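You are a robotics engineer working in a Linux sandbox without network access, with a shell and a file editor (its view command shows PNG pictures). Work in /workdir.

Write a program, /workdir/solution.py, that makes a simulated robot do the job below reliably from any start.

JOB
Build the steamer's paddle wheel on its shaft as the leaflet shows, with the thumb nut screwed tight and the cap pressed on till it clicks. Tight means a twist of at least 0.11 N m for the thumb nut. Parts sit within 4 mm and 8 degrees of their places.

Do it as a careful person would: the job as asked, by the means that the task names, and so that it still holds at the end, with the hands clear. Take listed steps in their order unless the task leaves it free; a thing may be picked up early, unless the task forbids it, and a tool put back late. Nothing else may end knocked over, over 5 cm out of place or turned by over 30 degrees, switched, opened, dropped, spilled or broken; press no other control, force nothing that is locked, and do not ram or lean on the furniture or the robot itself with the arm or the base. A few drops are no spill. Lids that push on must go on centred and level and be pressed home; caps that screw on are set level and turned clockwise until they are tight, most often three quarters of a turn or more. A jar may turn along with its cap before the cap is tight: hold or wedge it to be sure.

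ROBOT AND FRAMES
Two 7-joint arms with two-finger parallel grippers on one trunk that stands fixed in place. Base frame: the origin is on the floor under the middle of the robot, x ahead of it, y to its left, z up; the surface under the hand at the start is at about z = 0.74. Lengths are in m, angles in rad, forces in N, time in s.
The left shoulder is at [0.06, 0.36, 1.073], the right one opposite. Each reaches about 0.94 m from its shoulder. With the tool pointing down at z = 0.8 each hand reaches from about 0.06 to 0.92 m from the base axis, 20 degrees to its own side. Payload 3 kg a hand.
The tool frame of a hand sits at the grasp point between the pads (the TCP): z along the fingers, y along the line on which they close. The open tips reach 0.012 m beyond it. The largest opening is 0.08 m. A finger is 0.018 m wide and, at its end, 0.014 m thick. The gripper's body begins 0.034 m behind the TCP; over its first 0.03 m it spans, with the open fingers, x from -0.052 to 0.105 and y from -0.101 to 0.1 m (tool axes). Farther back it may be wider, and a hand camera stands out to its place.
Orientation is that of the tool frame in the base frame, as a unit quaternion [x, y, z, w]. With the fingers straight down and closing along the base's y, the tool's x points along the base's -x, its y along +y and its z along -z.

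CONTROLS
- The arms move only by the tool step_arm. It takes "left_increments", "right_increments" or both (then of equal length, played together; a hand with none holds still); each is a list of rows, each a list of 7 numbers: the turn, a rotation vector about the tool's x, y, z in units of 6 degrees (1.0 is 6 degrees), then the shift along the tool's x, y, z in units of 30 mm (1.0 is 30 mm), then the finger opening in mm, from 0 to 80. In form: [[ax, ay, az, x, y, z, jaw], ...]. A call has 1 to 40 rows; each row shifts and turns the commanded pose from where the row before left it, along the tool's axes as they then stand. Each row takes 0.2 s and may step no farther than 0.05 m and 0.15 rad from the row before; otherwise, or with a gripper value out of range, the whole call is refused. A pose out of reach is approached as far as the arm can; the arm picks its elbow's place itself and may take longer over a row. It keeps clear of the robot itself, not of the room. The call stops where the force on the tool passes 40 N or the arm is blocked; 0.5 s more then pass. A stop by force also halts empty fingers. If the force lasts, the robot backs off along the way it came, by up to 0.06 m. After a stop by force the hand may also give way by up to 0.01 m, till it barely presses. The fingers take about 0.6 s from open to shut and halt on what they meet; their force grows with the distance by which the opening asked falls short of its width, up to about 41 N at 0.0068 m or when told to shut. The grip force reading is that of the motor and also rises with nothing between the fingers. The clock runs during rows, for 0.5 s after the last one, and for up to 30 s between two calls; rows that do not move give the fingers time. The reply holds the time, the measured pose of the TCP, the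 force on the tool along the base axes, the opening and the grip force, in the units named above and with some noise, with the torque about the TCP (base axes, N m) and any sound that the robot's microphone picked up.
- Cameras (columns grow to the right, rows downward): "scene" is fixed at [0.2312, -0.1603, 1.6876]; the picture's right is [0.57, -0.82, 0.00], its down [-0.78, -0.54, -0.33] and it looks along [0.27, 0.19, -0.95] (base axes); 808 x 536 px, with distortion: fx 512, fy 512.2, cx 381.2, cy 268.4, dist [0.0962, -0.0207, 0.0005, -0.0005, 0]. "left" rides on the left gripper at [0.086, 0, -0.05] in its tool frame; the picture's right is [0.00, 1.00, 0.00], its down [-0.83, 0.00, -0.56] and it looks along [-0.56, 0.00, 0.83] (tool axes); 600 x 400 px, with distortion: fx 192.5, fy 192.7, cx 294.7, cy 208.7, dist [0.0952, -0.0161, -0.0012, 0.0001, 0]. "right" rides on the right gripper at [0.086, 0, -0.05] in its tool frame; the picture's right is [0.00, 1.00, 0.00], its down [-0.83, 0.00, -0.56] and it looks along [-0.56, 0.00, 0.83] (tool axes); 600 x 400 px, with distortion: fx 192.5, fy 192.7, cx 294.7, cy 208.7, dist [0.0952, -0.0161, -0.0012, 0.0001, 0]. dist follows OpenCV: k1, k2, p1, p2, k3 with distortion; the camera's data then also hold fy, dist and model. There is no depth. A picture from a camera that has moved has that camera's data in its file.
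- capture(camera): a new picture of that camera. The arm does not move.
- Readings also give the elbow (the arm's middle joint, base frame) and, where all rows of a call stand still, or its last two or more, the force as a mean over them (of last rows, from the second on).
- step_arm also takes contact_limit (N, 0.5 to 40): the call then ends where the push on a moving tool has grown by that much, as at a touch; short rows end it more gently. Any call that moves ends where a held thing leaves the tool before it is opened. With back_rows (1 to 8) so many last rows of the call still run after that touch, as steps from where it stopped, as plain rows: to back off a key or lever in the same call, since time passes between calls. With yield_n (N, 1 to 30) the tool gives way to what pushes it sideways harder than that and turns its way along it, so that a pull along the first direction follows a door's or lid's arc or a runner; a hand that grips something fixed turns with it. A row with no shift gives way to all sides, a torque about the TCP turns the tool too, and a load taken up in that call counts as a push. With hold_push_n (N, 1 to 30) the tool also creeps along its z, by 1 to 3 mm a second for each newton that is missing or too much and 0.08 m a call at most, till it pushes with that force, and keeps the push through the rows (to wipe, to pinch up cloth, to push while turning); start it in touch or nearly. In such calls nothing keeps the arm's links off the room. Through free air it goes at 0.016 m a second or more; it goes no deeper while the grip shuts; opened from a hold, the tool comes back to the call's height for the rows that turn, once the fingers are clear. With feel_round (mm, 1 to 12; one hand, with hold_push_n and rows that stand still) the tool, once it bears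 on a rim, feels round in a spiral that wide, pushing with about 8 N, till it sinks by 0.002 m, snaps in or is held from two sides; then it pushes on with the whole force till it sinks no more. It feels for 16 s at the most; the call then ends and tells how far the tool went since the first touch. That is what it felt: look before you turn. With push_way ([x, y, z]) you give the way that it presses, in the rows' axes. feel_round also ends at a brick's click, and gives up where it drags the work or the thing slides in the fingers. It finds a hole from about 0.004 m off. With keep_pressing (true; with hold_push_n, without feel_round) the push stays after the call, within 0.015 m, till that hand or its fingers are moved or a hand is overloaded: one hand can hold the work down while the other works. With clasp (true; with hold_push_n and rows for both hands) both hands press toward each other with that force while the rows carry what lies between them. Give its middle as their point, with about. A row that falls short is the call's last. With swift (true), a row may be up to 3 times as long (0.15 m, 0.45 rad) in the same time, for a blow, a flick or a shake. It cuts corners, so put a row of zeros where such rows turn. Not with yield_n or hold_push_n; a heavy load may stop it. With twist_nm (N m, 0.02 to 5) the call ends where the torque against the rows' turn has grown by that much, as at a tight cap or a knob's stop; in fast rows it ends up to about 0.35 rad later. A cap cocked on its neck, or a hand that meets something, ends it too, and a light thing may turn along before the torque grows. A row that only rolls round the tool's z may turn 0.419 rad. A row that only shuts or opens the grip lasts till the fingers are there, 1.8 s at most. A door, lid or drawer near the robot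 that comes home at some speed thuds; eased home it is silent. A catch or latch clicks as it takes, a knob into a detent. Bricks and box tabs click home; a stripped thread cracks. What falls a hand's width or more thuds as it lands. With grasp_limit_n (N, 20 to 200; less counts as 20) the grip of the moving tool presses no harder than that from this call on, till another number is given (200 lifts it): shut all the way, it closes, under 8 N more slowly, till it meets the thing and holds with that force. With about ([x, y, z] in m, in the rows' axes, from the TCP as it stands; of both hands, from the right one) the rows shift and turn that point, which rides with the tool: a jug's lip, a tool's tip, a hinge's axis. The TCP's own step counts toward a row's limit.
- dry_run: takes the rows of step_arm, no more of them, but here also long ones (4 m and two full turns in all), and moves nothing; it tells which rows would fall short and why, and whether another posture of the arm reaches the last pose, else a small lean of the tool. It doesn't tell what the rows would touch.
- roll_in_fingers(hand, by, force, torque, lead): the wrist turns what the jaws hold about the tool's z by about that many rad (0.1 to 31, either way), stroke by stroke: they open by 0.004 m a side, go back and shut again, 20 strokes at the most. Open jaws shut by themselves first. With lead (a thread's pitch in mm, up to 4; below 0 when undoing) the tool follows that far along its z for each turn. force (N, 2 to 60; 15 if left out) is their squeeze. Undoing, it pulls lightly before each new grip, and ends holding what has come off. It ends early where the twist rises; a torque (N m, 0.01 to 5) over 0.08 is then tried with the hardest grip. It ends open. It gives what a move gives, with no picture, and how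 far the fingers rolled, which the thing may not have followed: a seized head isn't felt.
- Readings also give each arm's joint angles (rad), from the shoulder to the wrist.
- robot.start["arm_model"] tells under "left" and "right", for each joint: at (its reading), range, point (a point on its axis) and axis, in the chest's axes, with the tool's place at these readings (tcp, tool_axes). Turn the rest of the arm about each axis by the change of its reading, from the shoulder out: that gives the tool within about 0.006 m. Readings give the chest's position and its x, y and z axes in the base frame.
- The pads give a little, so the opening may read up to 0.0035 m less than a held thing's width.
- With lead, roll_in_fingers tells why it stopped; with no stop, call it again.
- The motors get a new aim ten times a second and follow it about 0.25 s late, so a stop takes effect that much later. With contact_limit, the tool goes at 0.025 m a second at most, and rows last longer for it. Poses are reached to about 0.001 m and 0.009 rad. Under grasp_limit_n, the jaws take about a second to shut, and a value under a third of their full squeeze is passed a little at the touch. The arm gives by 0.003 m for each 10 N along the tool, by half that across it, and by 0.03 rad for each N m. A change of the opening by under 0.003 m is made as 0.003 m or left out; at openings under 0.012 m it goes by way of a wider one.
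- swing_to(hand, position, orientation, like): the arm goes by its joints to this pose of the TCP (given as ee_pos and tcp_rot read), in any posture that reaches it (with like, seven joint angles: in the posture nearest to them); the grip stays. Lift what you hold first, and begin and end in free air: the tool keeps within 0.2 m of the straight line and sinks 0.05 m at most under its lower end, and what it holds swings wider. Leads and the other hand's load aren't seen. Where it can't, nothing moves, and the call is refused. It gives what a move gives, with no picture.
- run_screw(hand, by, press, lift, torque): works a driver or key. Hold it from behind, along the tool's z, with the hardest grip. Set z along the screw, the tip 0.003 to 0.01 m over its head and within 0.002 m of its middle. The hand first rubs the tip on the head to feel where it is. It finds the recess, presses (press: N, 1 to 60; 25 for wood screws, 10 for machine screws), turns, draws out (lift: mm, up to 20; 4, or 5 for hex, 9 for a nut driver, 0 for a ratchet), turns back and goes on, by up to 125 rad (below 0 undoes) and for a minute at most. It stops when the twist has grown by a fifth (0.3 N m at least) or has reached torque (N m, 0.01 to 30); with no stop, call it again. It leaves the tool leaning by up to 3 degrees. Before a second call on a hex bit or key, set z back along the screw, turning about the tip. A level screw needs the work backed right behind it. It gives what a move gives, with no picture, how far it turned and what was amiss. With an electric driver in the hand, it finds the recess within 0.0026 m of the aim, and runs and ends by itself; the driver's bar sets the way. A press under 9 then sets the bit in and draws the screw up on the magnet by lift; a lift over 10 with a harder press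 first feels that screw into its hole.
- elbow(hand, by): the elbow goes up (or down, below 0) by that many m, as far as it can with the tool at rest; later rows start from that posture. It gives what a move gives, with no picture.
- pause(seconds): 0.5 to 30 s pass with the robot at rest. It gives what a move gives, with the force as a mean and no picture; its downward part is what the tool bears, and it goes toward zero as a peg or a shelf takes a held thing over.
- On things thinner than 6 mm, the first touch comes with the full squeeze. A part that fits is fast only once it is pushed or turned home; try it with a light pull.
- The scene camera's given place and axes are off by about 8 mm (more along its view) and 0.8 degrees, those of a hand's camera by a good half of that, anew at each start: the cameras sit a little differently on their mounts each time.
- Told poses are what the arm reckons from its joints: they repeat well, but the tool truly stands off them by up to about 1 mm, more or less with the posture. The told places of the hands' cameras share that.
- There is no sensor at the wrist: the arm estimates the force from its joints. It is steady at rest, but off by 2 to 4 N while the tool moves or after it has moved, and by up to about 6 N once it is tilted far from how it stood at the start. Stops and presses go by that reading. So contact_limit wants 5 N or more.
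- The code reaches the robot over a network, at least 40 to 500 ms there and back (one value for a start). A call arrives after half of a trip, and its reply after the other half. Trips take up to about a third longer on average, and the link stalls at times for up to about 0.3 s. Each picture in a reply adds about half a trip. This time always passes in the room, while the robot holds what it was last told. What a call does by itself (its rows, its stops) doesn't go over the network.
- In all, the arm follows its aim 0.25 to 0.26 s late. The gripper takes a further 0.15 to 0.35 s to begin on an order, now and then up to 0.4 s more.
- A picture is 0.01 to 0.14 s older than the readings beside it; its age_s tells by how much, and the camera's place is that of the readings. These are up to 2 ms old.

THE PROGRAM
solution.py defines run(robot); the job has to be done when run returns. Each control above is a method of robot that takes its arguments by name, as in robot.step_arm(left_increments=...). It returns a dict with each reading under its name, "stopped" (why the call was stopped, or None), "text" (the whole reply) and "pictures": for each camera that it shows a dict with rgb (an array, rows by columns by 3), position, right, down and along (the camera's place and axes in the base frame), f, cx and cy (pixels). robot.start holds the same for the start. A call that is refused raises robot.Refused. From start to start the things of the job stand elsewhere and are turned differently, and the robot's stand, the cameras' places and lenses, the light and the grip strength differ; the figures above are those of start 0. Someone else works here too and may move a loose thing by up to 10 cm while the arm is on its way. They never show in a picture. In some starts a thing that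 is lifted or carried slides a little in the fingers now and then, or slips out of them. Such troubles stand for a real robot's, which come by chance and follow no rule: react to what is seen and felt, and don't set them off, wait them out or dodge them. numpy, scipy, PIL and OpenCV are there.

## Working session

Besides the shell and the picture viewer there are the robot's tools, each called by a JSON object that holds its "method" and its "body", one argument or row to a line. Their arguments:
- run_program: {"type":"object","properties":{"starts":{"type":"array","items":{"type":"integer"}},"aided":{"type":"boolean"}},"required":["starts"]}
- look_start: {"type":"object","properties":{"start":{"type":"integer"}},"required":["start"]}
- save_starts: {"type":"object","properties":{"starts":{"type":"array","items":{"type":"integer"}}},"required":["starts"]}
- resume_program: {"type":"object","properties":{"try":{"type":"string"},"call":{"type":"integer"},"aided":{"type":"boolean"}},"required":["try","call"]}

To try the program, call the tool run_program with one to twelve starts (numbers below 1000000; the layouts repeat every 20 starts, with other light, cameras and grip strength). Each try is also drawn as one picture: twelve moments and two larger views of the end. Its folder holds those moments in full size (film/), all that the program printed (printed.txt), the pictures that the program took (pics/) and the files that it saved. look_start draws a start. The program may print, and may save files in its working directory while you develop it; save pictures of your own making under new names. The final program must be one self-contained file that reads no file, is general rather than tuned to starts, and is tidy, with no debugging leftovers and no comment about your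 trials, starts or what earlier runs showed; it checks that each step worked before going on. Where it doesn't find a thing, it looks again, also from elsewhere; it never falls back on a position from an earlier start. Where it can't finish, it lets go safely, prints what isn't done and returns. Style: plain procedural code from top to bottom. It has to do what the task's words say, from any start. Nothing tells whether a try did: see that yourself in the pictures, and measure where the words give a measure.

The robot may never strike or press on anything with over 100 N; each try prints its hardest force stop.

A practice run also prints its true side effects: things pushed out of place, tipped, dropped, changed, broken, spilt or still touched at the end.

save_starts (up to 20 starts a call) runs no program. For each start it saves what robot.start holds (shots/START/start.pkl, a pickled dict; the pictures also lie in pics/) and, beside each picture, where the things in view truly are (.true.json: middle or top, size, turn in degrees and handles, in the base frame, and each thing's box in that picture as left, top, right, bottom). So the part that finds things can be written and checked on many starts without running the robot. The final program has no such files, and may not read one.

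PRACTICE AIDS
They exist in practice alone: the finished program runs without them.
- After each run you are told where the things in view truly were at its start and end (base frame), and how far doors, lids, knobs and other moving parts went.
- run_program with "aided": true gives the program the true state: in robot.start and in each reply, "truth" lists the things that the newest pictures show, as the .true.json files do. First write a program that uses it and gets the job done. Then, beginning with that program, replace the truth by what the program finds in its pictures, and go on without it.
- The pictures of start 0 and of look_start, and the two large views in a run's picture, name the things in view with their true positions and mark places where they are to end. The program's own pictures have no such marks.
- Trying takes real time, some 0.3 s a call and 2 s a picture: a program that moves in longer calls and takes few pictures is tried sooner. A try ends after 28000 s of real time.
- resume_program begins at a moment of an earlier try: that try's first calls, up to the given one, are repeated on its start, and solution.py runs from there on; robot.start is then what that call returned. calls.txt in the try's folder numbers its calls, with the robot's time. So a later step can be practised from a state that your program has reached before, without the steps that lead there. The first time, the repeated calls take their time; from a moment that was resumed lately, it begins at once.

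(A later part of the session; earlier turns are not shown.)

```bash
cd /workdir/w; cat p5_find.py p6_lost.py
```

```text
# ---------------------------------------------------------------- finding the things

# For each kind of part: heights and radius of the discs that it fills (mm), and its colour against the wood's
# as logarithms of the brightness, of red over green and of blue over green, each with its spread.
LOOKS = {"wheel": ((12,), 45, (-0.4, -0.15, 0.33), (0.45, 0.15, 0.2)),
         "rim": ((4,), 67, (-0.9, 0.9, 0.2), (0.6, 0.4, 0.25)),
         "sleeve": ((6, 22, 38), 11, (-2, 0.2, 0.2), (0.6, 0.3, 0.3)),
         "paddle": ((), 0, (-0.7, 0.42, -0.3), (0.9, 0.2, 0.25)),
         "pulley": ((11,), 22, (0.4, -0.17, 0.37), (0.35, 0.12, 0.15)),
         "nut": ((11,), 13, (-0.2, 0.17, -0.85), (0.7, 0.2, 0.33)),
         "collar": ((8,), 11, (0.4, -0.14, 0.32), (0.35, 0.12, 0.15)),
         "cap": ((8,), 8, (-1.6, 0.15, 0.2), (0.7, 0.25, 0.25))}
ANGULAR = ("wheel", "rim", "paddle", "pulley")


def level_grid(x, y):
    return np.dstack(np.meshgrid(x, y, indexing="ij"))


def plan_view(views, grid, z):
    """The views' colours on a level grid; NaN where a view does not show it."""
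    points = np.dstack([grid, np.full(grid.shape[:2], z)])
    colours = []
    for view in views:
        uv = pixels(view, points)
        shown = (uv > 2).all(2) & (uv + 3 < view["rgb"].shape[1::-1]).all(2)
        colours.append(np.where(shown[..., None], np.maximum(sample(view["smooth"], uv), 0) + 2, np.nan))
    return np.array(colours)


def wood_of(views):
    """The board's colour in each view."""
    board = WORLD["board"]["pose"]
    on_board = level_grid(span(0.14, 0.01), span(0.3, 0.01)) @ board[:2, :2].T + board[:2, 3]
    return np.nanmedian(plan_view(views, on_board, BOARD_Z), (1, 2), keepdims=True)


def tone(colours, wood):
    """Colours against the wood's, in the terms of LOOKS."""
    red, green, blue = np.moveaxis(np.log(colours / wood), -1, 0)
    return np.stack([green, red - green, blue - green], -1)


def likeness(tones, colour, spread):
    return np.exp(-0.5 * (((tones - colour) / spread) ** 2).sum(-1))


def mean_shown(layers):
    return np.nansum(layers, 0) / np.maximum(np.isfinite(layers).sum(0), 1)


def best_place(image, grid, yaws, pattern):
    """The pose on a plan view at which a pattern, a function of its own coordinates, agrees best with it."""
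    step, guesses = grid[1, 0, 0] - grid[0, 0, 0], []
    for yaw in yaws:
        own = level_grid(span(0.3, step), span(0.4, step)) @ frame(yaw=yaw)[:2, :2]
        score = cv2.filter2D(image, -1, pattern(own), borderType=cv2.BORDER_CONSTANT)
        guesses.append((score.max(), *grid.reshape(-1, 2)[score.argmax()], yaw))
    _, x, y, yaw = max(guesses)
    return frame((x, y, BOARD_Z), yaw)


def find_board(views):
    """The wooden board: the oblong that is warmer in colour than the table round it."""
    def framed_oblong(own):
        outside = (np.abs(own) - [0.15, 0.31]).max(2)
        return np.sign(-outside) * (outside < 0.04)

    grid = level_grid(np.arange(0.25, 0.95, 0.004), np.arange(-0.55, 0.6, 0.004))
    colours = plan_view(views, grid, BOARD_Z)
    warmth = np.log(colours[..., :2].mean(3) / colours[..., 2])
    wood = np.nansum(np.sign(warmth - np.nanpercentile(warmth, 25, axis=(1, 2), keepdims=True) - 0.25), 0)
    board = item("board", best_place(wood, grid, span(24, 1.5) * DEG, framed_oblong), (5, 5, 0.3, 0, 0, 2))
    fit(views, [board], reaches=(14, 10, 6), mount=(4, 0.5))
    MOUNT.clear()
    return board


def find_leaflet(views):
    """The leaflet's foot: the long straight edge behind the board where the table's grey turns to white."""
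    board = WORLD["board"]["pose"]
    grid = level_grid(np.arange(0.03, 0.4, 0.002), span(0.42, 0.002)) + board[:2, 3]
    light = mean_shown(np.maximum(tone(plan_view(views, grid, BOARD_Z - 6 * MM), wood_of(views))[..., 0], -0.6))
    light[(grid - board[:2, 3]) @ board[:2, 0] < 0.155] = np.median(light)
    return best_place(light, grid, yaw_of(board) + span(16, 0.5) * DEG,
                      lambda own: np.sign(own[..., 0]) * (np.abs(own) < [0.008, 0.21]).all(2))


def view_from(hand, target, distance, yaw, lean):
    """A clear view of the target from the reachable place that is nearest to the one asked for."""
    points, inward = obstacles(), unit((ARM[hand]["point"][0] - target) * (1, 1, 0))
    least, best, around = np.inf, None, target + lattice(span(0.01, 0.01), span(0.01, 0.01), 0)
    for short, farther, turn in product((0, 0.06, 0.12, 0.18, 0.24), (0, 0.05, 0.1), span(180, 15) * DEG):
        pose = viewpoint(target + short * inward, distance + farther, yaw + turn, lean)
        cost = 250 * short + 50 * farther + 3 * abs(turn)
        if cost < least:
            hidden = sum((cover(*block, apply(pose, EYE[:3, 3]), around, 3 * MM) for block in others()), np.zeros(9))
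            cost += effort(hand, pose, 80, points) + 8 * np.mean(hidden > 0) * (distance < 0.25)
            least, best = (cost, pose) if cost < least else (least, best)
    if best is None:
        raise Setback(f"the {hand} hand cannot look at {np.round(target, 3)}")
    travel(hand, best, jaw=80)
    return look(hand)


def tour(turn=0):
    """Views of the whole board from each empty hand, each from a side turned by so many degrees from the usual."""
    views = []
    for hand in ("right", "left"):
        if not ARM[hand]["load"]:
            take_turn(hand)
            for x, y, yaw, lean in ((0.04, 0.17, 0, -22), (0, 0.05, 70, -5), (-0.02, 0.17, 150, -15)):
                target = apply(WORLD["board"]["pose"], (x, y * SIDE[hand], 0))
                views.append(view_from(hand, target, 0.29, -(yaw + turn) * SIDE[hand] * DEG, lean * DEG))
    return views


def calibrate(views, board):
    """Finds how each camera sits on its hand, from the open fingertips and from the board with its racked paddles."""
    for hand in HANDS:
        pads, MOUNT[hand] = item("pads", frame(), hand=hand), np.eye(4)
        search([view for view in views if view["hand"] == hand], pads, span(15, 1), span(12, 1), span(18, 1))
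        MOUNT[hand] = inv(pads["pose"] @ EYE) @ EYE
    note("seed", [sm(EYE @ MOUNT[h] @ inv(EYE))[:3] for h in HANDS])  #DEV
    board["kind"] = "board"
    fit(views, [board], reaches=(14, 10, 6, 4), mount=(0.3, 0.5), slack=(0.4, 0.03))
    board["kind"], pads = "kit", item("pads", frame(), (0,) * 6, "each")
    for reaches in ((5, 4, 3), (2, 2, 1.5)):
        board["pose"][2, 3] = BOARD_Z
        fit(views, [board, pads], reaches=reaches, mount=(2, 0.5), slack=(0.5, 0.05))
    note("calibrated", r1([board["match"], pads["match"]], 100))  #DEV
    return board["match"] > 0.6 and pads["match"] > 0.8


def standing(thing, hand):
    """Readies for a fit a thing that stands on the board, whose height each arm reckons a little differently."""
    thing["pose"][2, 3] = ARM[hand]["ground"]
    return loosen(thing, 2, 2, 0.4, 0, 0, 2 * (thing["kind"] in ANGULAR))


def loose_things():
    return [thing for thing in WORLD["things"] if thing["kind"] in LOOKS and not thing["hand"]]


def likely_spots(thing, views):
    """The places on the board that have the thing's colour and size and are not taken by another, best first."""
    heights, radius, colour, spread = LOOKS[thing["kind"]]
    if thing["kind"] == "wheel" and built("rim"):
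        heights, radius, colour, spread = (built("rim")[-1][2, 3] / MM + 4,), *LOOKS["rim"][1:]
    step, board = 1.5 * MM, WORLD["board"]["pose"]
    grid = level_grid(span(0.3, step), span(0.42, step)) + board[:2, 3]
    away = np.linalg.norm(level_grid(*[span((radius + 7) * MM, step)] * 2), axis=2) / MM
    disc, ring = away < radius - 1, (away > radius + 1.5) & (away < radius + 7)
    plans = [tone(plan_view(views, grid, BOARD_Z + height * MM), wood_of(views)) for height in heights]
    like = np.mean([mean_shown(likeness(plan, colour, spread)) for plan in plans], 0)
    score = cv2.filter2D(like, -1, disc / disc.sum() - ring / ring.sum())
    score[(np.abs((grid - board[:2, 3]) @ board[:2, :2]) > [0.17, 0.33]).any(2)] = 0
    for other in loose_things():
        if other is not thing:
            score[np.linalg.norm(grid - other["pose"][:2, 3], axis=2)
                  < 0.8 * (LOOKS[thing["kind"]][1] + LOOKS[other["kind"]][1]) * MM] = 0
    spots = []
    while score.max() > 0.08 and len(spots) < 3:
        spots.append((score.max(), grid.reshape(-1, 2)[score.argmax()]))
        score[np.linalg.norm(grid - spots[-1][1], axis=2) < 1.5 * radius * MM] = 0
    return spots


def settle(thing, views, blocks):
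    """Finds the exact place and turn of a thing that stands near its pose. Tells whether the views bear it out."""
    kind, hand = thing["kind"], views[-1]["hand"]
    spoked = kind == "rim" or (kind == "wheel" and built("rim"))
    search(views, standing(thing, hand), span(5, 1), span(5, 1), yaw=span(21, 3) if spoked else (0,), blocks=blocks)
    fit(views, [standing(thing, hand)], blocks, reaches=(3, 2))
    if kind == "rim" or (kind in ANGULAR and not spoked):
        search(views, thing, yaw=(0, 45) if spoked else np.arange(0, 90, 7.5), blocks=blocks, within=7.5)
    fit(views, [standing(thing, hand)], blocks, reaches=(2, 1.5))
    standing(thing, hand)
    return thing["match"] > 0.55


def locate(thing, views):
    """Puts the thing where the views show its like standing. Tells whether they show one."""
    best, last_seen = 0, [(0.05, thing["pose"][:2, 3])] if thing["pose"][2, 3] else []
    for like, spot in likely_spots(thing, views) + last_seen:
        part = item(thing["kind"], frame((*spot, BOARD_Z), yaw_of(thing["pose"])))
        if settle(part, views, others(thing)) and like * part["match"] > best:
            best, thing["pose"] = like * part["match"], part["pose"]
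    return best > 0


def locate_all(things, views=()):
    """Finds where these things stand, looking again from other sides for any that are not seen. Returns the views."""
    for _ in range(4):
        if not views:
            WORLD["tours"] += 1
            views = tour(wrap(50 * WORLD["tours"], 130))
        things = [thing for thing in things if not locate(thing, views)]
        if not things:
            return views
        views = ()
    raise Unfinished(f"the {things[0]['kind']} is nowhere to be seen")


def survey():
    """Looks the board over with both hands, and finds how their cameras sit and where the leaflet stands."""
    views = []
    for hand in sorted(HANDS, key=lambda h: SIDE[h] * tool_of(h)[1, 3]):
        travel(hand, viewpoint((0.62, 0.03 + 0.25 * SIDE[hand], BOARD_Z), 0.4, 0, -22 * DEG))
        views.append(look(hand))
    board = WORLD["board"] = find_board(views)
    WORLD.update(leaflet=board["pose"] @ frame((0.15, 0, 0)), wall=board["pose"][1, 3] + 0.535)
    for turn in (0, 35, -35):
        views += tour(turn)
        if calibrate(views, board):
            break
    else:
        raise Unfinished("the board and the fingertips are not seen clearly")
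    WORLD["leaflet"] = find_leaflet(views)
    WORLD["things"] = [dict(item(kind, board["pose"] @ place), place=place) for kind, place in FITTINGS]
    return views


def sight_rack(views, paddle):
    """Places a racked paddle by the racks and all the paddles in them, as one seen edge on tells too little."""
    fittings = [thing for thing in WORLD["things"] if "place" in thing and not thing["hand"]]
    SHAPES["kit"] = joined([("board", frame())] + [(thing["kind"], thing["place"]) for thing in fittings])
    kit = item("kit", WORLD["board"]["pose"], (1.5, 1.5, 1, 0, 0, 0.3))
    fit(views, [kit], others(*fittings))
    paddle["pose"] = kit["pose"] @ paddle["place"]
    fit(views, [loosen(paddle, 0, 0.3, 0, 0, 0, 0)], others(paddle), reaches=(2, 1.5))
    return paddle["match"] > 0.55


def sight(views, thing, held=(), reach=4, turn=6):
    """Finds a thing anew in close views, along with what the hand holds. Tells whether it is there."""
    hand, blocks = views[-1]["hand"], others(thing)
    if "place" in thing:
        return sight_rack(views, thing)
    if thing["fallen"]:
        other = other_hand(hand)
        blocks += hand_blocks({"tool": tool_of(other), "gap": gap_of(other)})
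        fit(views, [loosen(thing, *[1.5] * 3, *[2 * bool(reach)] * 3)], blocks, slack=(0.3, 0.03))
        return thing["match"] > (0.45 if reach else 0.3)
    if reach:
        in_hand = [(SHAPES[part["kind"]], placed(part, views[-1])) for part in held]
        search(views[-1:], standing(thing, hand), span(reach, 1), span(reach, 1),
               yaw=span(turn * (thing["kind"] in ANGULAR), 1.5), blocks=blocks + in_hand)
    fit(views, [standing(thing, hand), *held], blocks, reaches=(4, 2.5, 1.5, 1.5) if reach else (2, 1.5))
    found = thing["match"] > (0.42 if not reach or (thing["kind"] == "wheel" and not built("rim")) else 0.58)
    if found and thing["kind"] in ("rim", "wheel"):
        ARM[hand]["ground"] = np.clip(thing["pose"][2, 3], BOARD_Z - 2 * MM, BOARD_Z + 2 * MM)
    standing(thing, hand)
    return found


# ---------------------------------------------------------------- finding a part that has fallen

RANDOM = np.random.default_rng(0)
TWO_ENDED = ("paddle", "sleeve", "pulley", "collar")
# For each round of the random search: how many poses are kept, how far they are varied (mm), and the blur (pixels).
ROUNDS = 2 * [(500, 6, 3)] + 2 * [(250, 5, 2.5)] + 2 * [(120, 4, 2)] + 2 * [(60, 3, 1.5)] + 2 * [(30, 2, 1)]
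ROUNDS += [(12, 1, 0.8)]


def middle_of(kind):
    return np.array([0, 0, SHAPES[kind]["point"][:, 2].max() / 2])


def flipped(kind):
    """The pose that turns a part end for end."""
    return twist([*(2 * middle_of(kind)), np.pi, 0, 0])


def cloud(thing):
    return apply(thing["pose"], SHAPES[thing["kind"]]["point"])


def depth_map(view):
    """For each pixel, how far the camera sees before a known thing or its own hand is in the way."""
    height, width = view["rgb"].shape[:2]
    grid = level_grid(np.arange(0.5, height, 2), np.arange(0.5, width, 2))[..., ::-1]
    rays = cv2.undistortPoints(grid.reshape(-1, 1, 2), view["lens"], view["dist"])[:, 0]
    camera, shares = camera_of(view), np.zeros(len(rays))
    far = apply(camera, np.c_[rays, np.ones(len(rays))])
    for some in batches(len(rays), 2000):
        shares[some] = np.max([cover(*block, camera[:3, 3], far[some]) for block in others() + hand_blocks(view)], 0)
    return cv2.resize(1 - shares.reshape(grid.shape[:2]), (width, height), interpolation=cv2.INTER_NEAREST)


def clues(view, kind, known):
    """For each pixel its likeness to the kind, its slope products and that likeness's slopes, known things left out."""
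    if "depth" not in view:
        view["depth"] = depth_map(view)
    like = likeness(tone(view["smooth"] + 2, wood_of([view])[0]), *LOOKS[kind][2:])
    for thing in known:
        local = apply(inv(camera_of(view)), cloud(thing))
        if thing["kind"] == kind and (local[:, 2] > 0.02).all():
            outline = cv2.convexHull(project(view, local).round().astype(np.int32))
            like = np.minimum(like, cv2.erode(cv2.fillConvexPoly(np.ones_like(like), outline, 0.2), np.ones((3, 3))))
    fresh = np.ones(like.shape)
    fresh[tuple(visible_edges(view, known, apart=0)["uv"].round().astype(int).T[::-1])] = 0
    edges = np.dstack([slope_products(view), *slopes(like)]) * cv2.erode(fresh, np.ones((3, 3)))[..., None]
    return np.dstack([like, edges]).astype(np.float32)


def clues_at(view, image, local):
    """The clues at points in the camera's frame, how near the points are, and whether the picture shows them."""
    uv = (project(view, local) + 0.5).astype(int)
    column, row = np.clip(uv, 0, np.array(image.shape[1::-1]) - 1).T
    shown = (uv[:, 0] == column) & (uv[:, 1] == row) & (local[:, 2] < view["depth"][row, column] + 2 * MM)
    return image[row, column].T, np.linalg.norm(local, axis=1) ** -3, shown


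def agreement(views, images, blur, kind, middles, turns):
    """How well the clues bear out a part at each of many poses, given by its middle and its rotation matrix."""
    model, scores, total = SHAPES[kind], 0, 0
    count = int((60 if len(turns) > 1 else 480) / (1 - 0.9 * model["smooth"].mean()))
    some = np.searchsorted(np.cumsum(model["span"]), (np.arange(count) + 0.5) / count * model["span"].sum())
    point, along, n1, n2 = (model[key][some] for key in ("point", "along", "n1", "n2"))
    point, sense = point - middle_of(kind), np.sign((np.cross(n1, n2) * along).sum(1))
    for view, image in zip(views, images):
        back = inv(camera_of(view))
        axes, origins = back[:3, :3] @ turns, apply(back, middles)
        eye = -np.einsum("nij,ni->nj", axes, origins)
        face1, face2 = (eye @ n.T > (point * n).sum(1) for n in (n1, n2))
        pose, edge = np.nonzero(np.where(model["smooth"][some], face1 != face2, face1 | face2))
        local = (point @ axes.transpose(0, 2, 1))[pose, edge] + origins[pose]
        run = (along @ axes.transpose(0, 2, 1))[pose, edge]
        dx, dy = unit(run[:, :2] * local[:, 2:] - local[:, :2] * run[:, 2:]).T
        inward = (face1 * sense - face2 * sense)[pose, edge]
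        (like, xx, xy, yy, like_x, like_y), worth, shown = clues_at(view, image, local)
        value = 0.15 * like + edge_score(xx, xy, yy, -dy, dx) * (0.5 + like)
        value += 3 * (1 + blur) * inward * (like_x * dy - like_y * dx)
        worth *= np.linalg.norm(np.cross(unit(local), run), axis=1) * np.where(inward, 1, 0.2)
        scores = scores + np.bincount(pose, value * worth * shown, len(turns))
        total = total + np.bincount(pose, worth * np.where(shown, 1, 0.25), len(turns))
    return scores / total


def hunt(kind, views, spots):
    """The likeliest pose of a part that may lie in any way with its middle at one of the spots.

    Random poses are tried, mostly where the views show its colour. The best, with some that stand, lie and are
    upside down always among them, are varied again and again, and at last fitted. A rim looks much the same from
    both sides and seldom turns over, so it needs clearer signs to count as upside down.
    """
    known = [thing for thing in WORLD["things"] if not thing["hand"]] + [item("board", WORLD["board"]["pose"])]
    sharp = [clues(view, kind, known) for view in views]
    points = SHAPES[kind]["point"] - middle_of(kind)
    size, odds, total, region = np.linalg.norm(points, axis=1).max(), 0, 0, cKDTree(spots)
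    for view, image in zip(views, sharp):
        edgy = cv2.blur(image[..., 0], (3, 3)) * np.minimum(np.sqrt(image[..., 1] + image[..., 3]) / 8, 1)
        edgy = cv2.GaussianBlur(edgy, (0, 0), 1 + size / 0.005)
        value, worth, shown = clues_at(view, edgy, apply(inv(camera_of(view)), spots))
        worth *= np.where(shown, 1, 0.1)
        odds, total = odds + np.log(value * shown + 0.02) * worth, total + worth
    odds = np.exp(4 * odds / total)
    middles = spots[RANDOM.choice(len(spots), 50000, p=odds / odds.sum()), None]
    turns = Rotation.random(len(middles), RANDOM).as_matrix()[:, None]
    for count, step, blur in ROUNDS:
        images = [cv2.GaussianBlur(image, (0, 0), blur) for image in sharp]
        middles[..., 2] = np.maximum(middles[..., 2], BOARD_Z - 3 * MM - (turns[..., 2, :] @ points[::23].T).min(2))
        each = middles.reshape(-1, 3), turns.reshape(-1, 3, 3)
        scores = np.concatenate([agreement(views, images, blur, kind, each[0][some], each[1][some])
                                 for some in batches(len(each[0]), 500)])
        scores = np.where(region.query(middles)[0] < 0.008, scores.reshape(len(turns), -1), -1)
        stance = np.round(turns[:, 0, 2, 2])
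        favoured = np.zeros(len(turns))
        for own in (-1, 0, 1):
            favoured[np.argsort(9 * (stance != own) - scores.max(1))[:count // 6]] = 9
        best = np.argsort(-favoured - scores.max(1))[:count]
        best = best, scores.argmax(1)[best]
        change = RANDOM.normal(size=(count, 8000 // count, 6)) * RANDOM.random((count, 8000 // count, 1)) * step * MM
        change[:, 0] = 0
        turned = Rotation.from_rotvec(change[..., 3:].reshape(-1, 3) * 2 / size).as_matrix().reshape(count, -1, 3, 3)
        middles, turns = middles[best][:, None] + change[..., :3], turned @ turns[best][:, None]
    parts = []
    for middle, turn in zip(middles[:, 0], turns[:, 0]):
        pose = frame(middle - turn @ middle_of(kind))
        pose[:3, :3] = turn
        parts.append(item(kind, pose, (3, 3, 3, 10, 10, 10)))
    for part in parts:
        fit([dict(view) for view in views], [part], others(), reaches=(4, 2.5, 1.5), slack=(0.4, 0.04))
        part["middle"] = apply(part["pose"], middle_of(kind))
        part["score"] = agreement(views, images, blur, kind, part["middle"][None], part["pose"][None, :3, :3])[0]
    DEV["parts"] = parts  #DEV
    return max(parts, key=lambda part: part["score"] * part["match"] * min(1, part["seen"] / 90)
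               * (0.8 if kind == "rim" and part["pose"][2, 2] < 0 else 1))


def everywhere(searched):
    """Spots on the board, round it and all over the wheel, but for those searched; the more of these, the wider."""
    far = min(0.17, 0.04 * len(searched))
    low = lattice(np.arange(-0.16 - far / 3, 0.2 + far, 0.004), span(0.38 + far, 0.004), np.arange(-0.002, 0.05, 0.004))
    high = lattice(span(0.072, 0.004), span(0.072, 0.004), np.arange(0.05, 0.15, 0.004))
    spots = np.vstack([apply(WORLD["board"]["pose"], low), apply(WORLD["wheel"]["pose"], high)])
    before_leaflet = apply(inv(WORLD["leaflet"]), spots)[:, 0] < 0.55 * (spots[:, 2] - BOARD_Z)
    return spots[before_leaflet & (cKDTree(searched[-4:] + [np.zeros(3)]).query(spots)[0] > 0.028)]


def track_down(thing, views):
    """Finds a part anew, however it lies: each guess from the views is tried in close views from three sides."""
    kind, searched = thing["kind"], []
    guesses = [np.r_[spot, BOARD_Z + 0.01] for _, spot in likely_spots(thing, views)] if kind != "paddle" else []
    for attempt in range(10):
        guess = guesses.pop(0) if guesses else hunt(kind, views, everywhere(searched))["middle"]
        hand = HANDS[int(guess[1] < 0)]
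        take_turn(hand)
        yaws = (np.array([-110, 0, 110]) + wrap(40 * attempt, 110)) * DEG
        close = [view_from(hand, guess, 0.15 + middle_of(kind)[2], yaw, -15 * DEG) for yaw in yaws]
        part = hunt(kind, close, guess + lattice(*[span(0.028, 0.004)] * 3))
        note("hunted", kind, r1(guess, 1000), r1(part["middle"], 1000), r1(tilt_of(part["pose"]) / DEG), r1([part["score"], part["match"]], 100), near_truth(part)); keep_hunt(kind, guess, close)  #DEV
        if part["match"] > 0.7 - 0.015 * attempt and part["score"] > 0.38 and part["seen"] > 90:
            break
        views = views + close
        if np.linalg.norm(part["middle"] - guess) < 0.02 or part["match"] < 0.65:
            searched.append(guess)
    else:
        raise Unfinished(f"the {kind} is nowhere to be seen")
    pose = part["pose"] @ (flipped(kind) if kind in TWO_ENDED and part["pose"][2, 2] < 0 else np.eye(4))
    if kind not in ("rim", "paddle"):
        pose = pose @ frame(yaw=np.arctan2(pose[2, 1], pose[2, 0]))
        if abs(pose[2, 2]) < 0.4 and abs(part["middle"][2] - BOARD_Z - (GRIP[kind][1] / 2 + 1) * MM) < 4 * MM:
            pose = pose @ twist([*middle_of(kind), 0, -np.arcsin(pose[2, 2]), 0]) @ frame(-middle_of(kind))
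    upright = item(kind, frame(pose[:3, 3], yaw_of(pose)))
    stands = (kind != "paddle" and tilt_of(pose) < 12 * DEG and abs(pose[2, 3] - BOARD_Z) < 3.5 * MM
              and settle(upright, close, others()))
    thing.update(pose=upright["pose"] if stands else pose, fallen=not stands)


def unmoved(thing, views):
    """Whether the views still show the thing where it was."""
    trial = loosen(dict(thing), 0.7, 0.7, 0.7, 0, 0, 0.5)
    fit(views, [trial], others(thing), reaches=(2, 1.5), slack=(0.5, 0.05))
    return trial["match"] > 0.6
```

```bash
cd /workdir/w; sed -n 1,380p p7_job.py
```

```text
# ---------------------------------------------------------------- handling the parts

# For each kind of part: the height of the grip over its foot and its width there (mm), and the turn that repeats it.
GRIP = {"rim": (20, 25, 90), "sleeve": (49, 22, 0), "paddle": (62, 5, 180), "pulley": (14.5, 44, 90),
        "collar": (14, 22, 0), "nut": (17, 26, 0), "cap": (15.5, 16, 0)}
SEAT = {"rim": 26, "sleeve": 44, "top rim": 92, "pulley": 110, "collar": 122, "nut": 132, "cap": 148}
# How low each part's foot is brought before it is let go, and how low it must have come by then.
DEPTH = {"rim": (105, 116), "sleeve": (76, 114), "paddle": (26.8, 28.2), "pulley": (110.5, 116),
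         "collar": (122, 135), "nut": (139.5, 143), "cap": (149.5, 152)}
SLOTS = [frame(yaw=n * np.pi / 4) @ frame((48 * MM, 0, 26 * MM)) for n in range(8)]
SHAFT_TIP = 0.157
LEAN = 18 * DEG


def top_hold(kind, yaw, lean):
    """The tool's pose, in a part's own frame, for the usual grip on its top."""
    return pointing((0, 0, (GRIP[kind][0] + 7 * abs(np.sin(lean))) * MM), yaw, lean)


def top_holds(kind):
    turns = {"paddle": (0, 180), "rim": np.arange(22.5, 360, 45)}.get(kind, np.arange(0, 360, 15))
    leans = {"paddle": [LEAN], "rim": [0]}.get(kind, [0, LEAN, -LEAN])
    return [{"pose": top_hold(kind, turn * DEG, lean), "width": GRIP[kind][1], "aside": False, "cost": lean != leans[0]}
            for turn in turns for lean in leans]


def side_holds(kind):
    """Grips for a part that lies over, with the fingertips just short of its axis; the nearer its top the better."""
    top = 2 * middle_of(kind)[2]
    point, leans = (0, 0, top - min(0.014, 0.3 * top)), np.arange(-90 if kind == "paddle" else -180, 21, 10)
    return [{"pose": pointing(point, turn * DEG, lean * DEG) @ frame((0, 0, -0.0135)), "aside": True, "feel": True,
             "width": 34 if kind == "paddle" and turn % 180 else GRIP[kind][1],
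             "cost": 4 + (kind != "paddle") * max(0, -45 - lean) / 4}
            for turn in range(0, 360, 90 if kind == "paddle" else 180) for lean in leans]


def shaft_holds(part):
    """Grips for a part that hangs on the shaft: from straight above, no lower than the palm can come over its tip."""
    under_tip = WORLD["wheel"]["pose"][2, 3] + SHAFT_TIP - part["pose"][2, 3]
    short = max(0, under_tip - 0.031 - GRIP[part["kind"]][0] * MM)
    return [dict(hold, pose=raised(hold["pose"], short), feel=short > 0, lift=under_tip + 0.005)
            for hold in top_holds(part["kind"]) if not hold["cost"]]


def drags(part):
    """Ways to set the shut fingertips on top of a part; they are the last resort, till grips on it have failed."""
    middle = apply(part["pose"], middle_of(part["kind"]))
    top = middle + (0, 0, 0.1 * cover(SHAPES[part["kind"]], part["pose"], middle + (0, 0, 0.1), middle[None])[0])
    poses = [pointing(top, turn, lean) @ frame((0, 0, -0.0115 - 0.009 * abs(lean)))
             for turn in span(165, 30) * DEG for lean in (0, LEAN, -LEAN)]
    return [{"pose": inv(part["pose"]) @ pose, "width": 0, "aside": False, "drag": True,
             "cost": 40 - 18 * len(part.get("tried", ()))} for pose in poses]


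def both_ends(kind, holds):
    """These holds, and the same at the other end of a part whose ends are alike."""
    flip = flipped(kind)
    return holds + [dict(hold, pose=flip @ hold["pose"], flip=flip) for hold in holds if kind in TWO_ENDED]


def grasps(part):
    """The ways to take the part if the wheel were not there, easiest first: effort, hand and hold.

    A fallen part comes first if it lies on the wheel; else it comes last, when there is more room round it.
    """
    kind, points, ways = part["kind"], obstacles(part, WORLD["wheel"]), []
    holds, delay, floor = top_holds(kind), 0, min(BOARD_Z, cloud(part)[:, 2].min()) - 4 * MM
    if part["fallen"]:
        holds = both_ends(kind, holds + (side_holds(kind) if kind != "rim" else []))
        if np.linalg.norm((part["pose"] - WORLD["wheel"]["pose"])[:2, 3]) < 4 * MM and tilt_of(part["pose"]) < 20 * DEG:
            holds = shaft_holds(part)
        delay = -10 if riding(part) else 10
    if "place" not in part and not riding(part) and part.get("drags", 0) < 3:
        holds = holds + drags(part)
    for hold in holds:
        pose, jaw = part["pose"] @ hold["pose"], hold["width"] + 12
        tips = apply(pose, lattice((-9, 9), (-jaw / 2 - 9, jaw / 2 + 9), 11.5) * MM)
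        cost = hold["cost"] + 3 * sum(pose[:3, 0] @ old > 0.8 for old in part.get("tried", ()))
        if part["fallen"]:
            cost += delay + 20 * (1 + pose[2, 2]) + cramp(pose, hold["width"], points)
        usual, weight = ("left" if hold["aside"] else "right", 2) if kind == "paddle" else (ARM["busy"], 0.3)
        for hand in HANDS if pose[2, 2] < -0.6 and tips[:, 2].min() > floor else ():
            ways.append((cost + weight * (hand != usual) + effort(hand, pose, jaw, points), hand, hold))
    return sorted((way for way in ways if np.isfinite(way[0])), key=lambda way: way[0])


def crowded(pose, points, rimmed):
    """Whether the stand at this pose, with or without a rim on it, would touch any of the points."""
    away = np.linalg.norm(points[:, :2] - pose[:2, 3], axis=1)
    return (away < np.where(rimmed & (points[:, 2] > BOARD_Z + 0.023), 0.071, 0.047)).any()


def best_grasp(parts, ways, points):
    """Of these parts and their ways, the easiest with the wheel where it stands: effort, part, hand and hold."""
    pose, best = WORLD["wheel"]["pose"], (np.inf, None, None, None)
    if crowded(pose, points, True):
        return best
    wheel = thinned(cloud(WORLD["wheel"]))
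    at_wheel = {hand: effort(hand, pointing(apply(pose, (0, 0, SHAFT_TIP + 0.04)), 0), 40, points) for hand in HANDS}
    for part, own in zip(parts, ways):
        local = apply(inv(pose), cloud(part))
        if built("rim") and ((np.linalg.norm(local[:, :2], axis=1) < 0.07) & (local[:, 2] < 0.022)).any():
            continue
        for hard, hand, hold in own:
            if hard + at_wheel[hand] < best[0]:
                tool = part["pose"] @ hold["pose"]
                hard += at_wheel[hand] + cramp(tool, hold["width"] + 12, wheel)
                if hard < best[0] and forearm_clear(hand, posture(hand, tool), wheel):
                    best = hard, part, hand, hold
    return best


def riding(thing):
    """Whether a thing has fallen so that it lies on the wheel or leans on it."""
    return thing["fallen"] and crowded(WORLD["wheel"]["pose"], cloud(thing), bool(built("rim")))


def move_wheel(goal):
    """Lifts the stand a little by its shaft and sets it down at the goal."""
    wheel, points = WORLD["wheel"], obstacles(WORLD["wheel"])
    height, width = (0.143, 26) if built("nut") else (0.147, 7.5)
    shift, turn = (goal - wheel["pose"])[:3, 3] * (1, 1, 0), wrap(yaw_of(goal) - yaw_of(wheel["pose"]))

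    def grip(yaw, share=0.0):
        return pointing(apply(wheel["pose"], (0, 0, height)) + share * shift, yaw + share * turn)

    def cost(hand, yaw):
        efforts = [effort(hand, grip(yaw, share), 40, points) for share in (0, 0.5, 1)]
        if np.isinf(max(efforts)) or abs(posture(hand, grip(yaw, 1))[6] - posture(hand, grip(yaw))[6]) > abs(turn) + 1:
            return np.inf
        return max(efforts) + (hand != ARM["busy"])

    hard, hand, yaw = min((cost(hand, yaw), hand, yaw) for hand in HANDS if not ARM[hand]["load"]
                          for yaw in span(180, 20) * DEG)
    if np.isinf(hard):
        raise Unfinished("the stand cannot be moved")
    note("move wheel", hand, r1(shift, 1000), r1(turn / DEG))  #DEV
    take_turn(hand)
    travel(hand, raised(grip(yaw), 0.045), jaw=width + 14)
    if not sight([look(hand)], wheel):
        raise Setback("the stand is not where it was")
    before = wheel["pose"]
    if glide(hand, grip(yaw), pace=0.01, contact_limit=8):
        raise Setback("the fingers met something at the shaft")
    glide(hand, jaw=0)
    in_hand = inv(tool_of(hand)) @ before
    blocked = any(crowded(frame(share * shift) @ before, points, False) for share in np.linspace(0.1, 0.9, 9))
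    for share, pace in ((0, 0.003), (0.5, 0.008), (1, 0.008)):
        if glide(hand, raised(grip(yaw, share), 0.026 if blocked else 0.007), pace=pace):
            break
    glide(hand, raised(ARM[hand]["aim"], grip(yaw)[2, 3] - ARM[hand]["aim"][2, 3]), pace=0.002)
    glide(hand, jaw=width + 14)
    wheel["pose"] = frame((tool_of(hand) @ in_hand)[:3, 3], yaw_of(tool_of(hand) @ in_hand))
    glide(hand, raised(ARM[hand]["aim"], 0.045), pace=0.02)
    found = sight([look(hand)], wheel)
    WORLD["shifted"] = WORLD["shifted"] + (wheel["pose"] - before)[:3, 3] * (1, 1, 0)
    if not found:
        raise Setback("the stand is not where it was put")


def plan_grasp(parts):
    """The part to take next, and the hand and the hold for it; the stand is shifted first if it is in the way.

    If a part leans on the wheel so that there is no way to take it, the stand is drawn from under it.
    """
    wheel, board = WORLD["wheel"], inv(WORLD["board"]["pose"])
    points, riders = obstacles(wheel, *filter(riding, loose_things())), [cloud(part) for part in parts if riding(part)]
    here, ways = wheel["pose"], [grasps(part) for part in parts]
    least, best = best_grasp(parts, ways, points)[0], here
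    bounds = np.maximum(np.abs(apply(board, here[:3, 3])[:2]), (0.12, 0.27))
    for distance in np.arange(0.015, 0.16, 0.015) if np.isinf(least) or not riders else ():
        bother = 2 + 15 * distance
        for way in circle(distance, 16) if bother < least else ():
            path = [frame((*share * way, 0)) @ here for share in np.linspace(0.1, 1, 10)]
            on_board = (np.abs(apply(board, path[-1][:3, 3])[:2]) < bounds).all()
            if on_board and not any(crowded(pose, points, bool(built("rim"))) for pose in path):
                wheel["pose"] = path[-1]
                freed = riders and not crowded(path[-1], np.vstack(riders), True)
                hard = min(best_grasp(parts, ways, points)[0], 100 - 30 * distance if freed else np.inf) + bother
                least, best = (hard, path[-1]) if hard < least else (least, best)
    wheel["pose"] = here
    if np.isinf(least):
        raise Unfinished(f"there is no room to take the {parts[0]['kind']}")
    if best is not here:
        move_wheel(best)
    hard, *grasp = best_grasp(parts, ways, points)
    if np.isinf(hard):
        raise Setback("the stand is still in the way")
    note("grasp", parts[0]["kind"], grasp[1], r1(hard), grasp[2]["aside"], grasp[2]["width"], sm(grasp[0]["pose"] @ grasp[2]["pose"] @ twist([0, 0, 0, 0, np.pi, 0])))  #DEV
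    return grasp


def seat_pose(seat, turn=0.0):
    return WORLD["wheel"]["pose"] @ seat @ frame(yaw=turn)


def next_slot(hand, wanted):
    """Which of the wanted slots the hand reaches best; the stand is turned if it reaches none of them well."""
    points = obstacles(WORLD["wheel"])
    efforts = np.array([effort(hand, seat_pose(slot) @ top_hold("paddle", np.pi, LEAN), 17, points) for slot in SLOTS])
    easy = efforts < efforts.min() + 1
    if not easy.any():
        raise Unfinished("the rim's slots cannot be reached")
    steps = 0
    if not easy[wanted].any():
        steps = max(range(-3, 5), key=lambda k: (np.roll(easy, -k)[wanted].sum(), -abs(k)))
        move_wheel(WORLD["wheel"]["pose"] @ frame(yaw=steps * np.pi / 4))
    return min(wanted, key=lambda n: efforts[(n + steps) % 8])


def holding(part):
    """Whether the fingers are still as far apart as the part is wide."""
    return -3.5 < gap_of(part["hand"]) / MM - part["hold"]["width"] < 1.5


def take(part, hand, hold):
    """Steers the open fingers round the part by pictures and shuts them. Returns its pose in the hand."""
    kind, axis = part["kind"], hold["pose"][2, :3]
    back = -np.sign(axis[2]) * axis if abs(axis[2]) > 0.9 else np.array([0, 0, -1.0])

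    def short(distance):
        return part["pose"] @ hold["pose"] @ frame(distance * back)

    travel(hand, short(0.05), jaw=hold["width"] + 12)
    views = [look(hand)]
    if not sight(views, part):
        raise Setback(f"the {kind} is not where it was")
    met = glide(hand, short(0.018), contact_limit=8) or glide(hand, short(0), pace=0.005, contact_limit=8)
    if not met and hold.get("feel") and glide(hand, short(-0.008), pace=0.001, contact_limit=5):
        glide(hand, ARM[hand]["aim"] @ frame(0.7 * MM * back))
    if met or not sight(views + [look(hand)], part, reach=0):
        glide(hand, ARM[hand]["aim"] @ frame(0.05 * back), pace=0.015)
        raise Setback(f"the fingers did not come round the {kind}")
    glide(hand, jaw=0)
    grip = inv(tool_of(hand)) @ part["pose"] @ hold.get("flip", np.eye(4))
    grip[1, 3] -= apply(grip, (0, 0, apply(inv(grip), (0, 0, 0.005))[2]))[1]
    return grip


def pick(part, hand, hold):
    """Lifts the part from where it is."""
    part.setdefault("tried", []).append((part["pose"] @ hold["pose"])[:3, 0])
    take_turn(hand)
    grip = take(part, hand, hold)
    part.update(pose=grip, grip=grip, hand=hand, hold=hold)
    ARM[hand]["load"] = part
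    if holding(part):
        glide(hand, raised(ARM[hand]["aim"], hold.get("lift", 0.012)), pace=0.005)
    if not holding(part):
        raise Setback(f"the {part['kind']} is not in the fingers")
    part["tried"] = []


def drag(part, hand, hold):
    """Draws a part that the fingers cannot get round toward the open board, with the shut fingertips on its top."""
    points, own, tool = obstacles(part), thinned(cloud(part)), part["pose"] @ hold["pose"]
    near, off_middle = cKDTree(points[:, :2]), (tool - WORLD["board"]["pose"])[:2, 3]

    def openness(shift):
        if np.isinf(effort(hand, frame((*shift, 0)) @ tool, 0, points)):
            return -np.inf
        gaps = [near.query(own[:, :2] + share * shift)[0].min() for share in (0.25, 0.5, 0.75, 1)]
        return np.minimum(gaps, 0.04).sum() - 0.3 * np.linalg.norm((off_middle + shift) * (2, 1))

    shift = max([*circle(0.03, 16), *circle(0.05, 16)], key=openness)
    note("drag", r1(shift, 1000), r1(openness(shift), 1000))  #DEV
    part.update(tried=[], drags=part.get("drags", 0) + 1)
    take_turn(hand)
    travel(hand, raised(tool, 0.02), jaw=0)
    if glide(hand, raised(tool, -0.006), pace=0.0012, contact_limit=5):
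        pressed = raised(ARM[hand]["aim"], -2 * MM)
        glide(hand, pressed)
        note("pressed", ARM["reading"][hand + "_contact_force"])  #DEV
        ARM[hand]["aim"] = pressed
        glide(hand, frame((*shift, 0)) @ pressed, pace=0.003, contact_limit=18)
        note("dragged", ARM["reading"][hand + "_contact_force"], gap_of(hand))  #DEV
    glide(hand, raised(ARM[hand]["aim"], 0.03), pace=0.01)
    regroup()


def hand_over(part):
    """Passes a paddle that is held from its side to the other hand, which takes its free end in the usual way."""
    giver, taker, points = part["hand"], other_hand(part["hand"]), obstacles()
    given = inv(part["pose"])
    hold = max(both_ends("paddle", top_holds("paddle")),
               key=lambda hold: np.linalg.norm(apply(hold["pose"], EYE[:3, 3]) - apply(given, (0, 0, -0.07))))
    waiting = hold["pose"] @ frame((0, 0, -0.12))

    def cost(pose):
        upward = max((pose @ given)[2, 2], (pose @ waiting)[2, 2]) > 0.2
        if upward or (pose @ (waiting - given))[1, 3] * SIDE[taker] < 0.07:
            return np.inf
        return effort(giver, pose @ given, 40, points) + sum(
            effort(taker, pose @ way, 40, points) for way in (hold["pose"], waiting))

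    meeting = min((twist([0.5, 0, 1.05, *turn]) for turn in Rotation.random(1500, RANDOM).as_rotvec()), key=cost)
    note("meet", r1(cost(meeting)), r1((meeting @ given)[:3, 2], 10), r1((meeting @ waiting)[:3, 2], 10))  #DEV
    if np.isinf(cost(meeting)):
        raise Setback("the hands cannot meet")
    travel(giver, meeting @ given)
    if not holding(part):
        raise Setback("the paddle has left the fingers")
    offered = dict(part, pose=tool_of(giver) @ part["pose"], hand=None)
    travel(taker, offered["pose"] @ waiting)
    grip = take(offered, taker, hold)
    if not holding({"hand": taker, "hold": hold}):
        raise Setback("the other hand did not get the paddle")
    glide(giver, jaw=part["hold"]["width"] + 14)
    part.update(pose=grip, grip=grip, hand=taker, hold=hold)
    ARM[giver]["load"], ARM[taker]["load"] = None, part
    glide(giver, ARM[giver]["aim"] @ frame((0, 0, -0.08)), pace=0.02)


def plan_seat(part, seat):
    """The turn about its own axis at which the held part is best brought to its seat."""
    if part["kind"] == "paddle":
        return np.pi * (part["pose"][0, 0] < 0)
    points = obstacles(WORLD["wheel"])
    over = frame((0, 0, max(seat[2, 3], 0.1)))
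    return min(np.arange(0, 360, GRIP[part["kind"]][2] or 15) * DEG,
               key=lambda turn: effort(part["hand"], seat_pose(over, turn) @ inv(part["pose"]), 40, points))


def foot_height(part):
    """How high the held part's foot is over the stand's."""
    return (inv(WORLD["wheel"]["pose"]) @ tool_of(part["hand"]) @ part["pose"])[2, 3]


def slip_of(part, views):
    """How far the held part has slid (mm) and turned (degrees) in the fingers. Drops views from before a slide."""
    slides, turns = np.arange(-13, 3.1, 0.5), span(12 * (part["kind"] == "rim"), 1.5)
    before, now = (search([view], dict(part, pose=part["grip"]), z=slides, yaw=turns, level=True)
                   for view in views[-2:])
    row, column = np.unravel_index((now + np.maximum(before, before.max() - 0.08)).argmax(), now.shape)
    if before[row, column] < before.max() - 0.08:
        del views[:-1]
    return slides[column], turns[row]


def aim_at_wheel(part, views):
    """Adds a view of the wheel and the held part, and corrects the places of both; the part may have slid down."""
    if not holding(part):
        raise Setback(f"the {part['kind']} has left the fingers")
    views.append(look(part["hand"]))
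    slide, turn = slip_of(part, views) if len(views) > 1 else (0, 0)
    slid = abs(slide) > 1.4 or turn != 0
    part["pose"] = part["grip"] @ frame((0, 0, slid * slide * MM), turn * DEG)
    if slid: note("slide", slide, turn, len(views))  #DEV
    if part["kind"] == "paddle" and (slid or part["fallen"]):
        loosen(part, 1.5, 0.2, 1, 0.3, 1.5, 1)
    else:
        loosen(part, 0.2, 0.2, 0.2 + slid, 0.3, 0.15 + slid, 1 * (part["kind"] in ANGULAR))
    if not sight(views[-2:], WORLD["wheel"], [part], reach=4 * (len(views) == 1)):
        raise Setback("the stand is not where it was")


def let_go(hand, rise=0.04):
    part = ARM[hand]["load"]
    glide(hand, jaw=min(80, gap_of(hand) / MM + 13))
    part.update(pose=tool_of(hand) @ part["pose"], hand=None)
    ARM[hand]["load"] = None
    glide(hand, raised(ARM[hand]["aim"], rise), pace=0.02)


def set_down(hand):
    """Sets the hand's load on a clear spot of the board, as nearly upright as there is room for the hand to lean."""
    part, points = ARM[hand]["load"], obstacles()
    upright = wrap(np.arctan2(-part["pose"][0, 2], -part["pose"][2, 2]) + np.pi / 2) - np.pi / 2
    for lean in np.clip(upright, -60 * DEG, LEAN) * np.linspace(1, 0, 25):
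        level = pointing((0, 0, 0), 0, lean)
        level = raised(level, BOARD_Z + hanging(hand, level))
        if room(level, 0, points) > 3 * MM:
            break
    spots = apply(WORLD["board"]["pose"], lattice(span(0.11, 0.01), span(0.27, 0.01), 0)) * (1, 1, 0)
    clear = cKDTree(points[:, :2]).query(spots[:, :2])[0]
    poses = [(frame(spots[n], yaw) @ level, clear[n])
             for n in np.argsort(-clear)[:120:4] for yaw in span(165, 30) * DEG]
    costs = [effort(hand, pose, part["hold"]["width"] + 13, points) - 150 * min(gap, 0.09) for pose, gap in poses]
```

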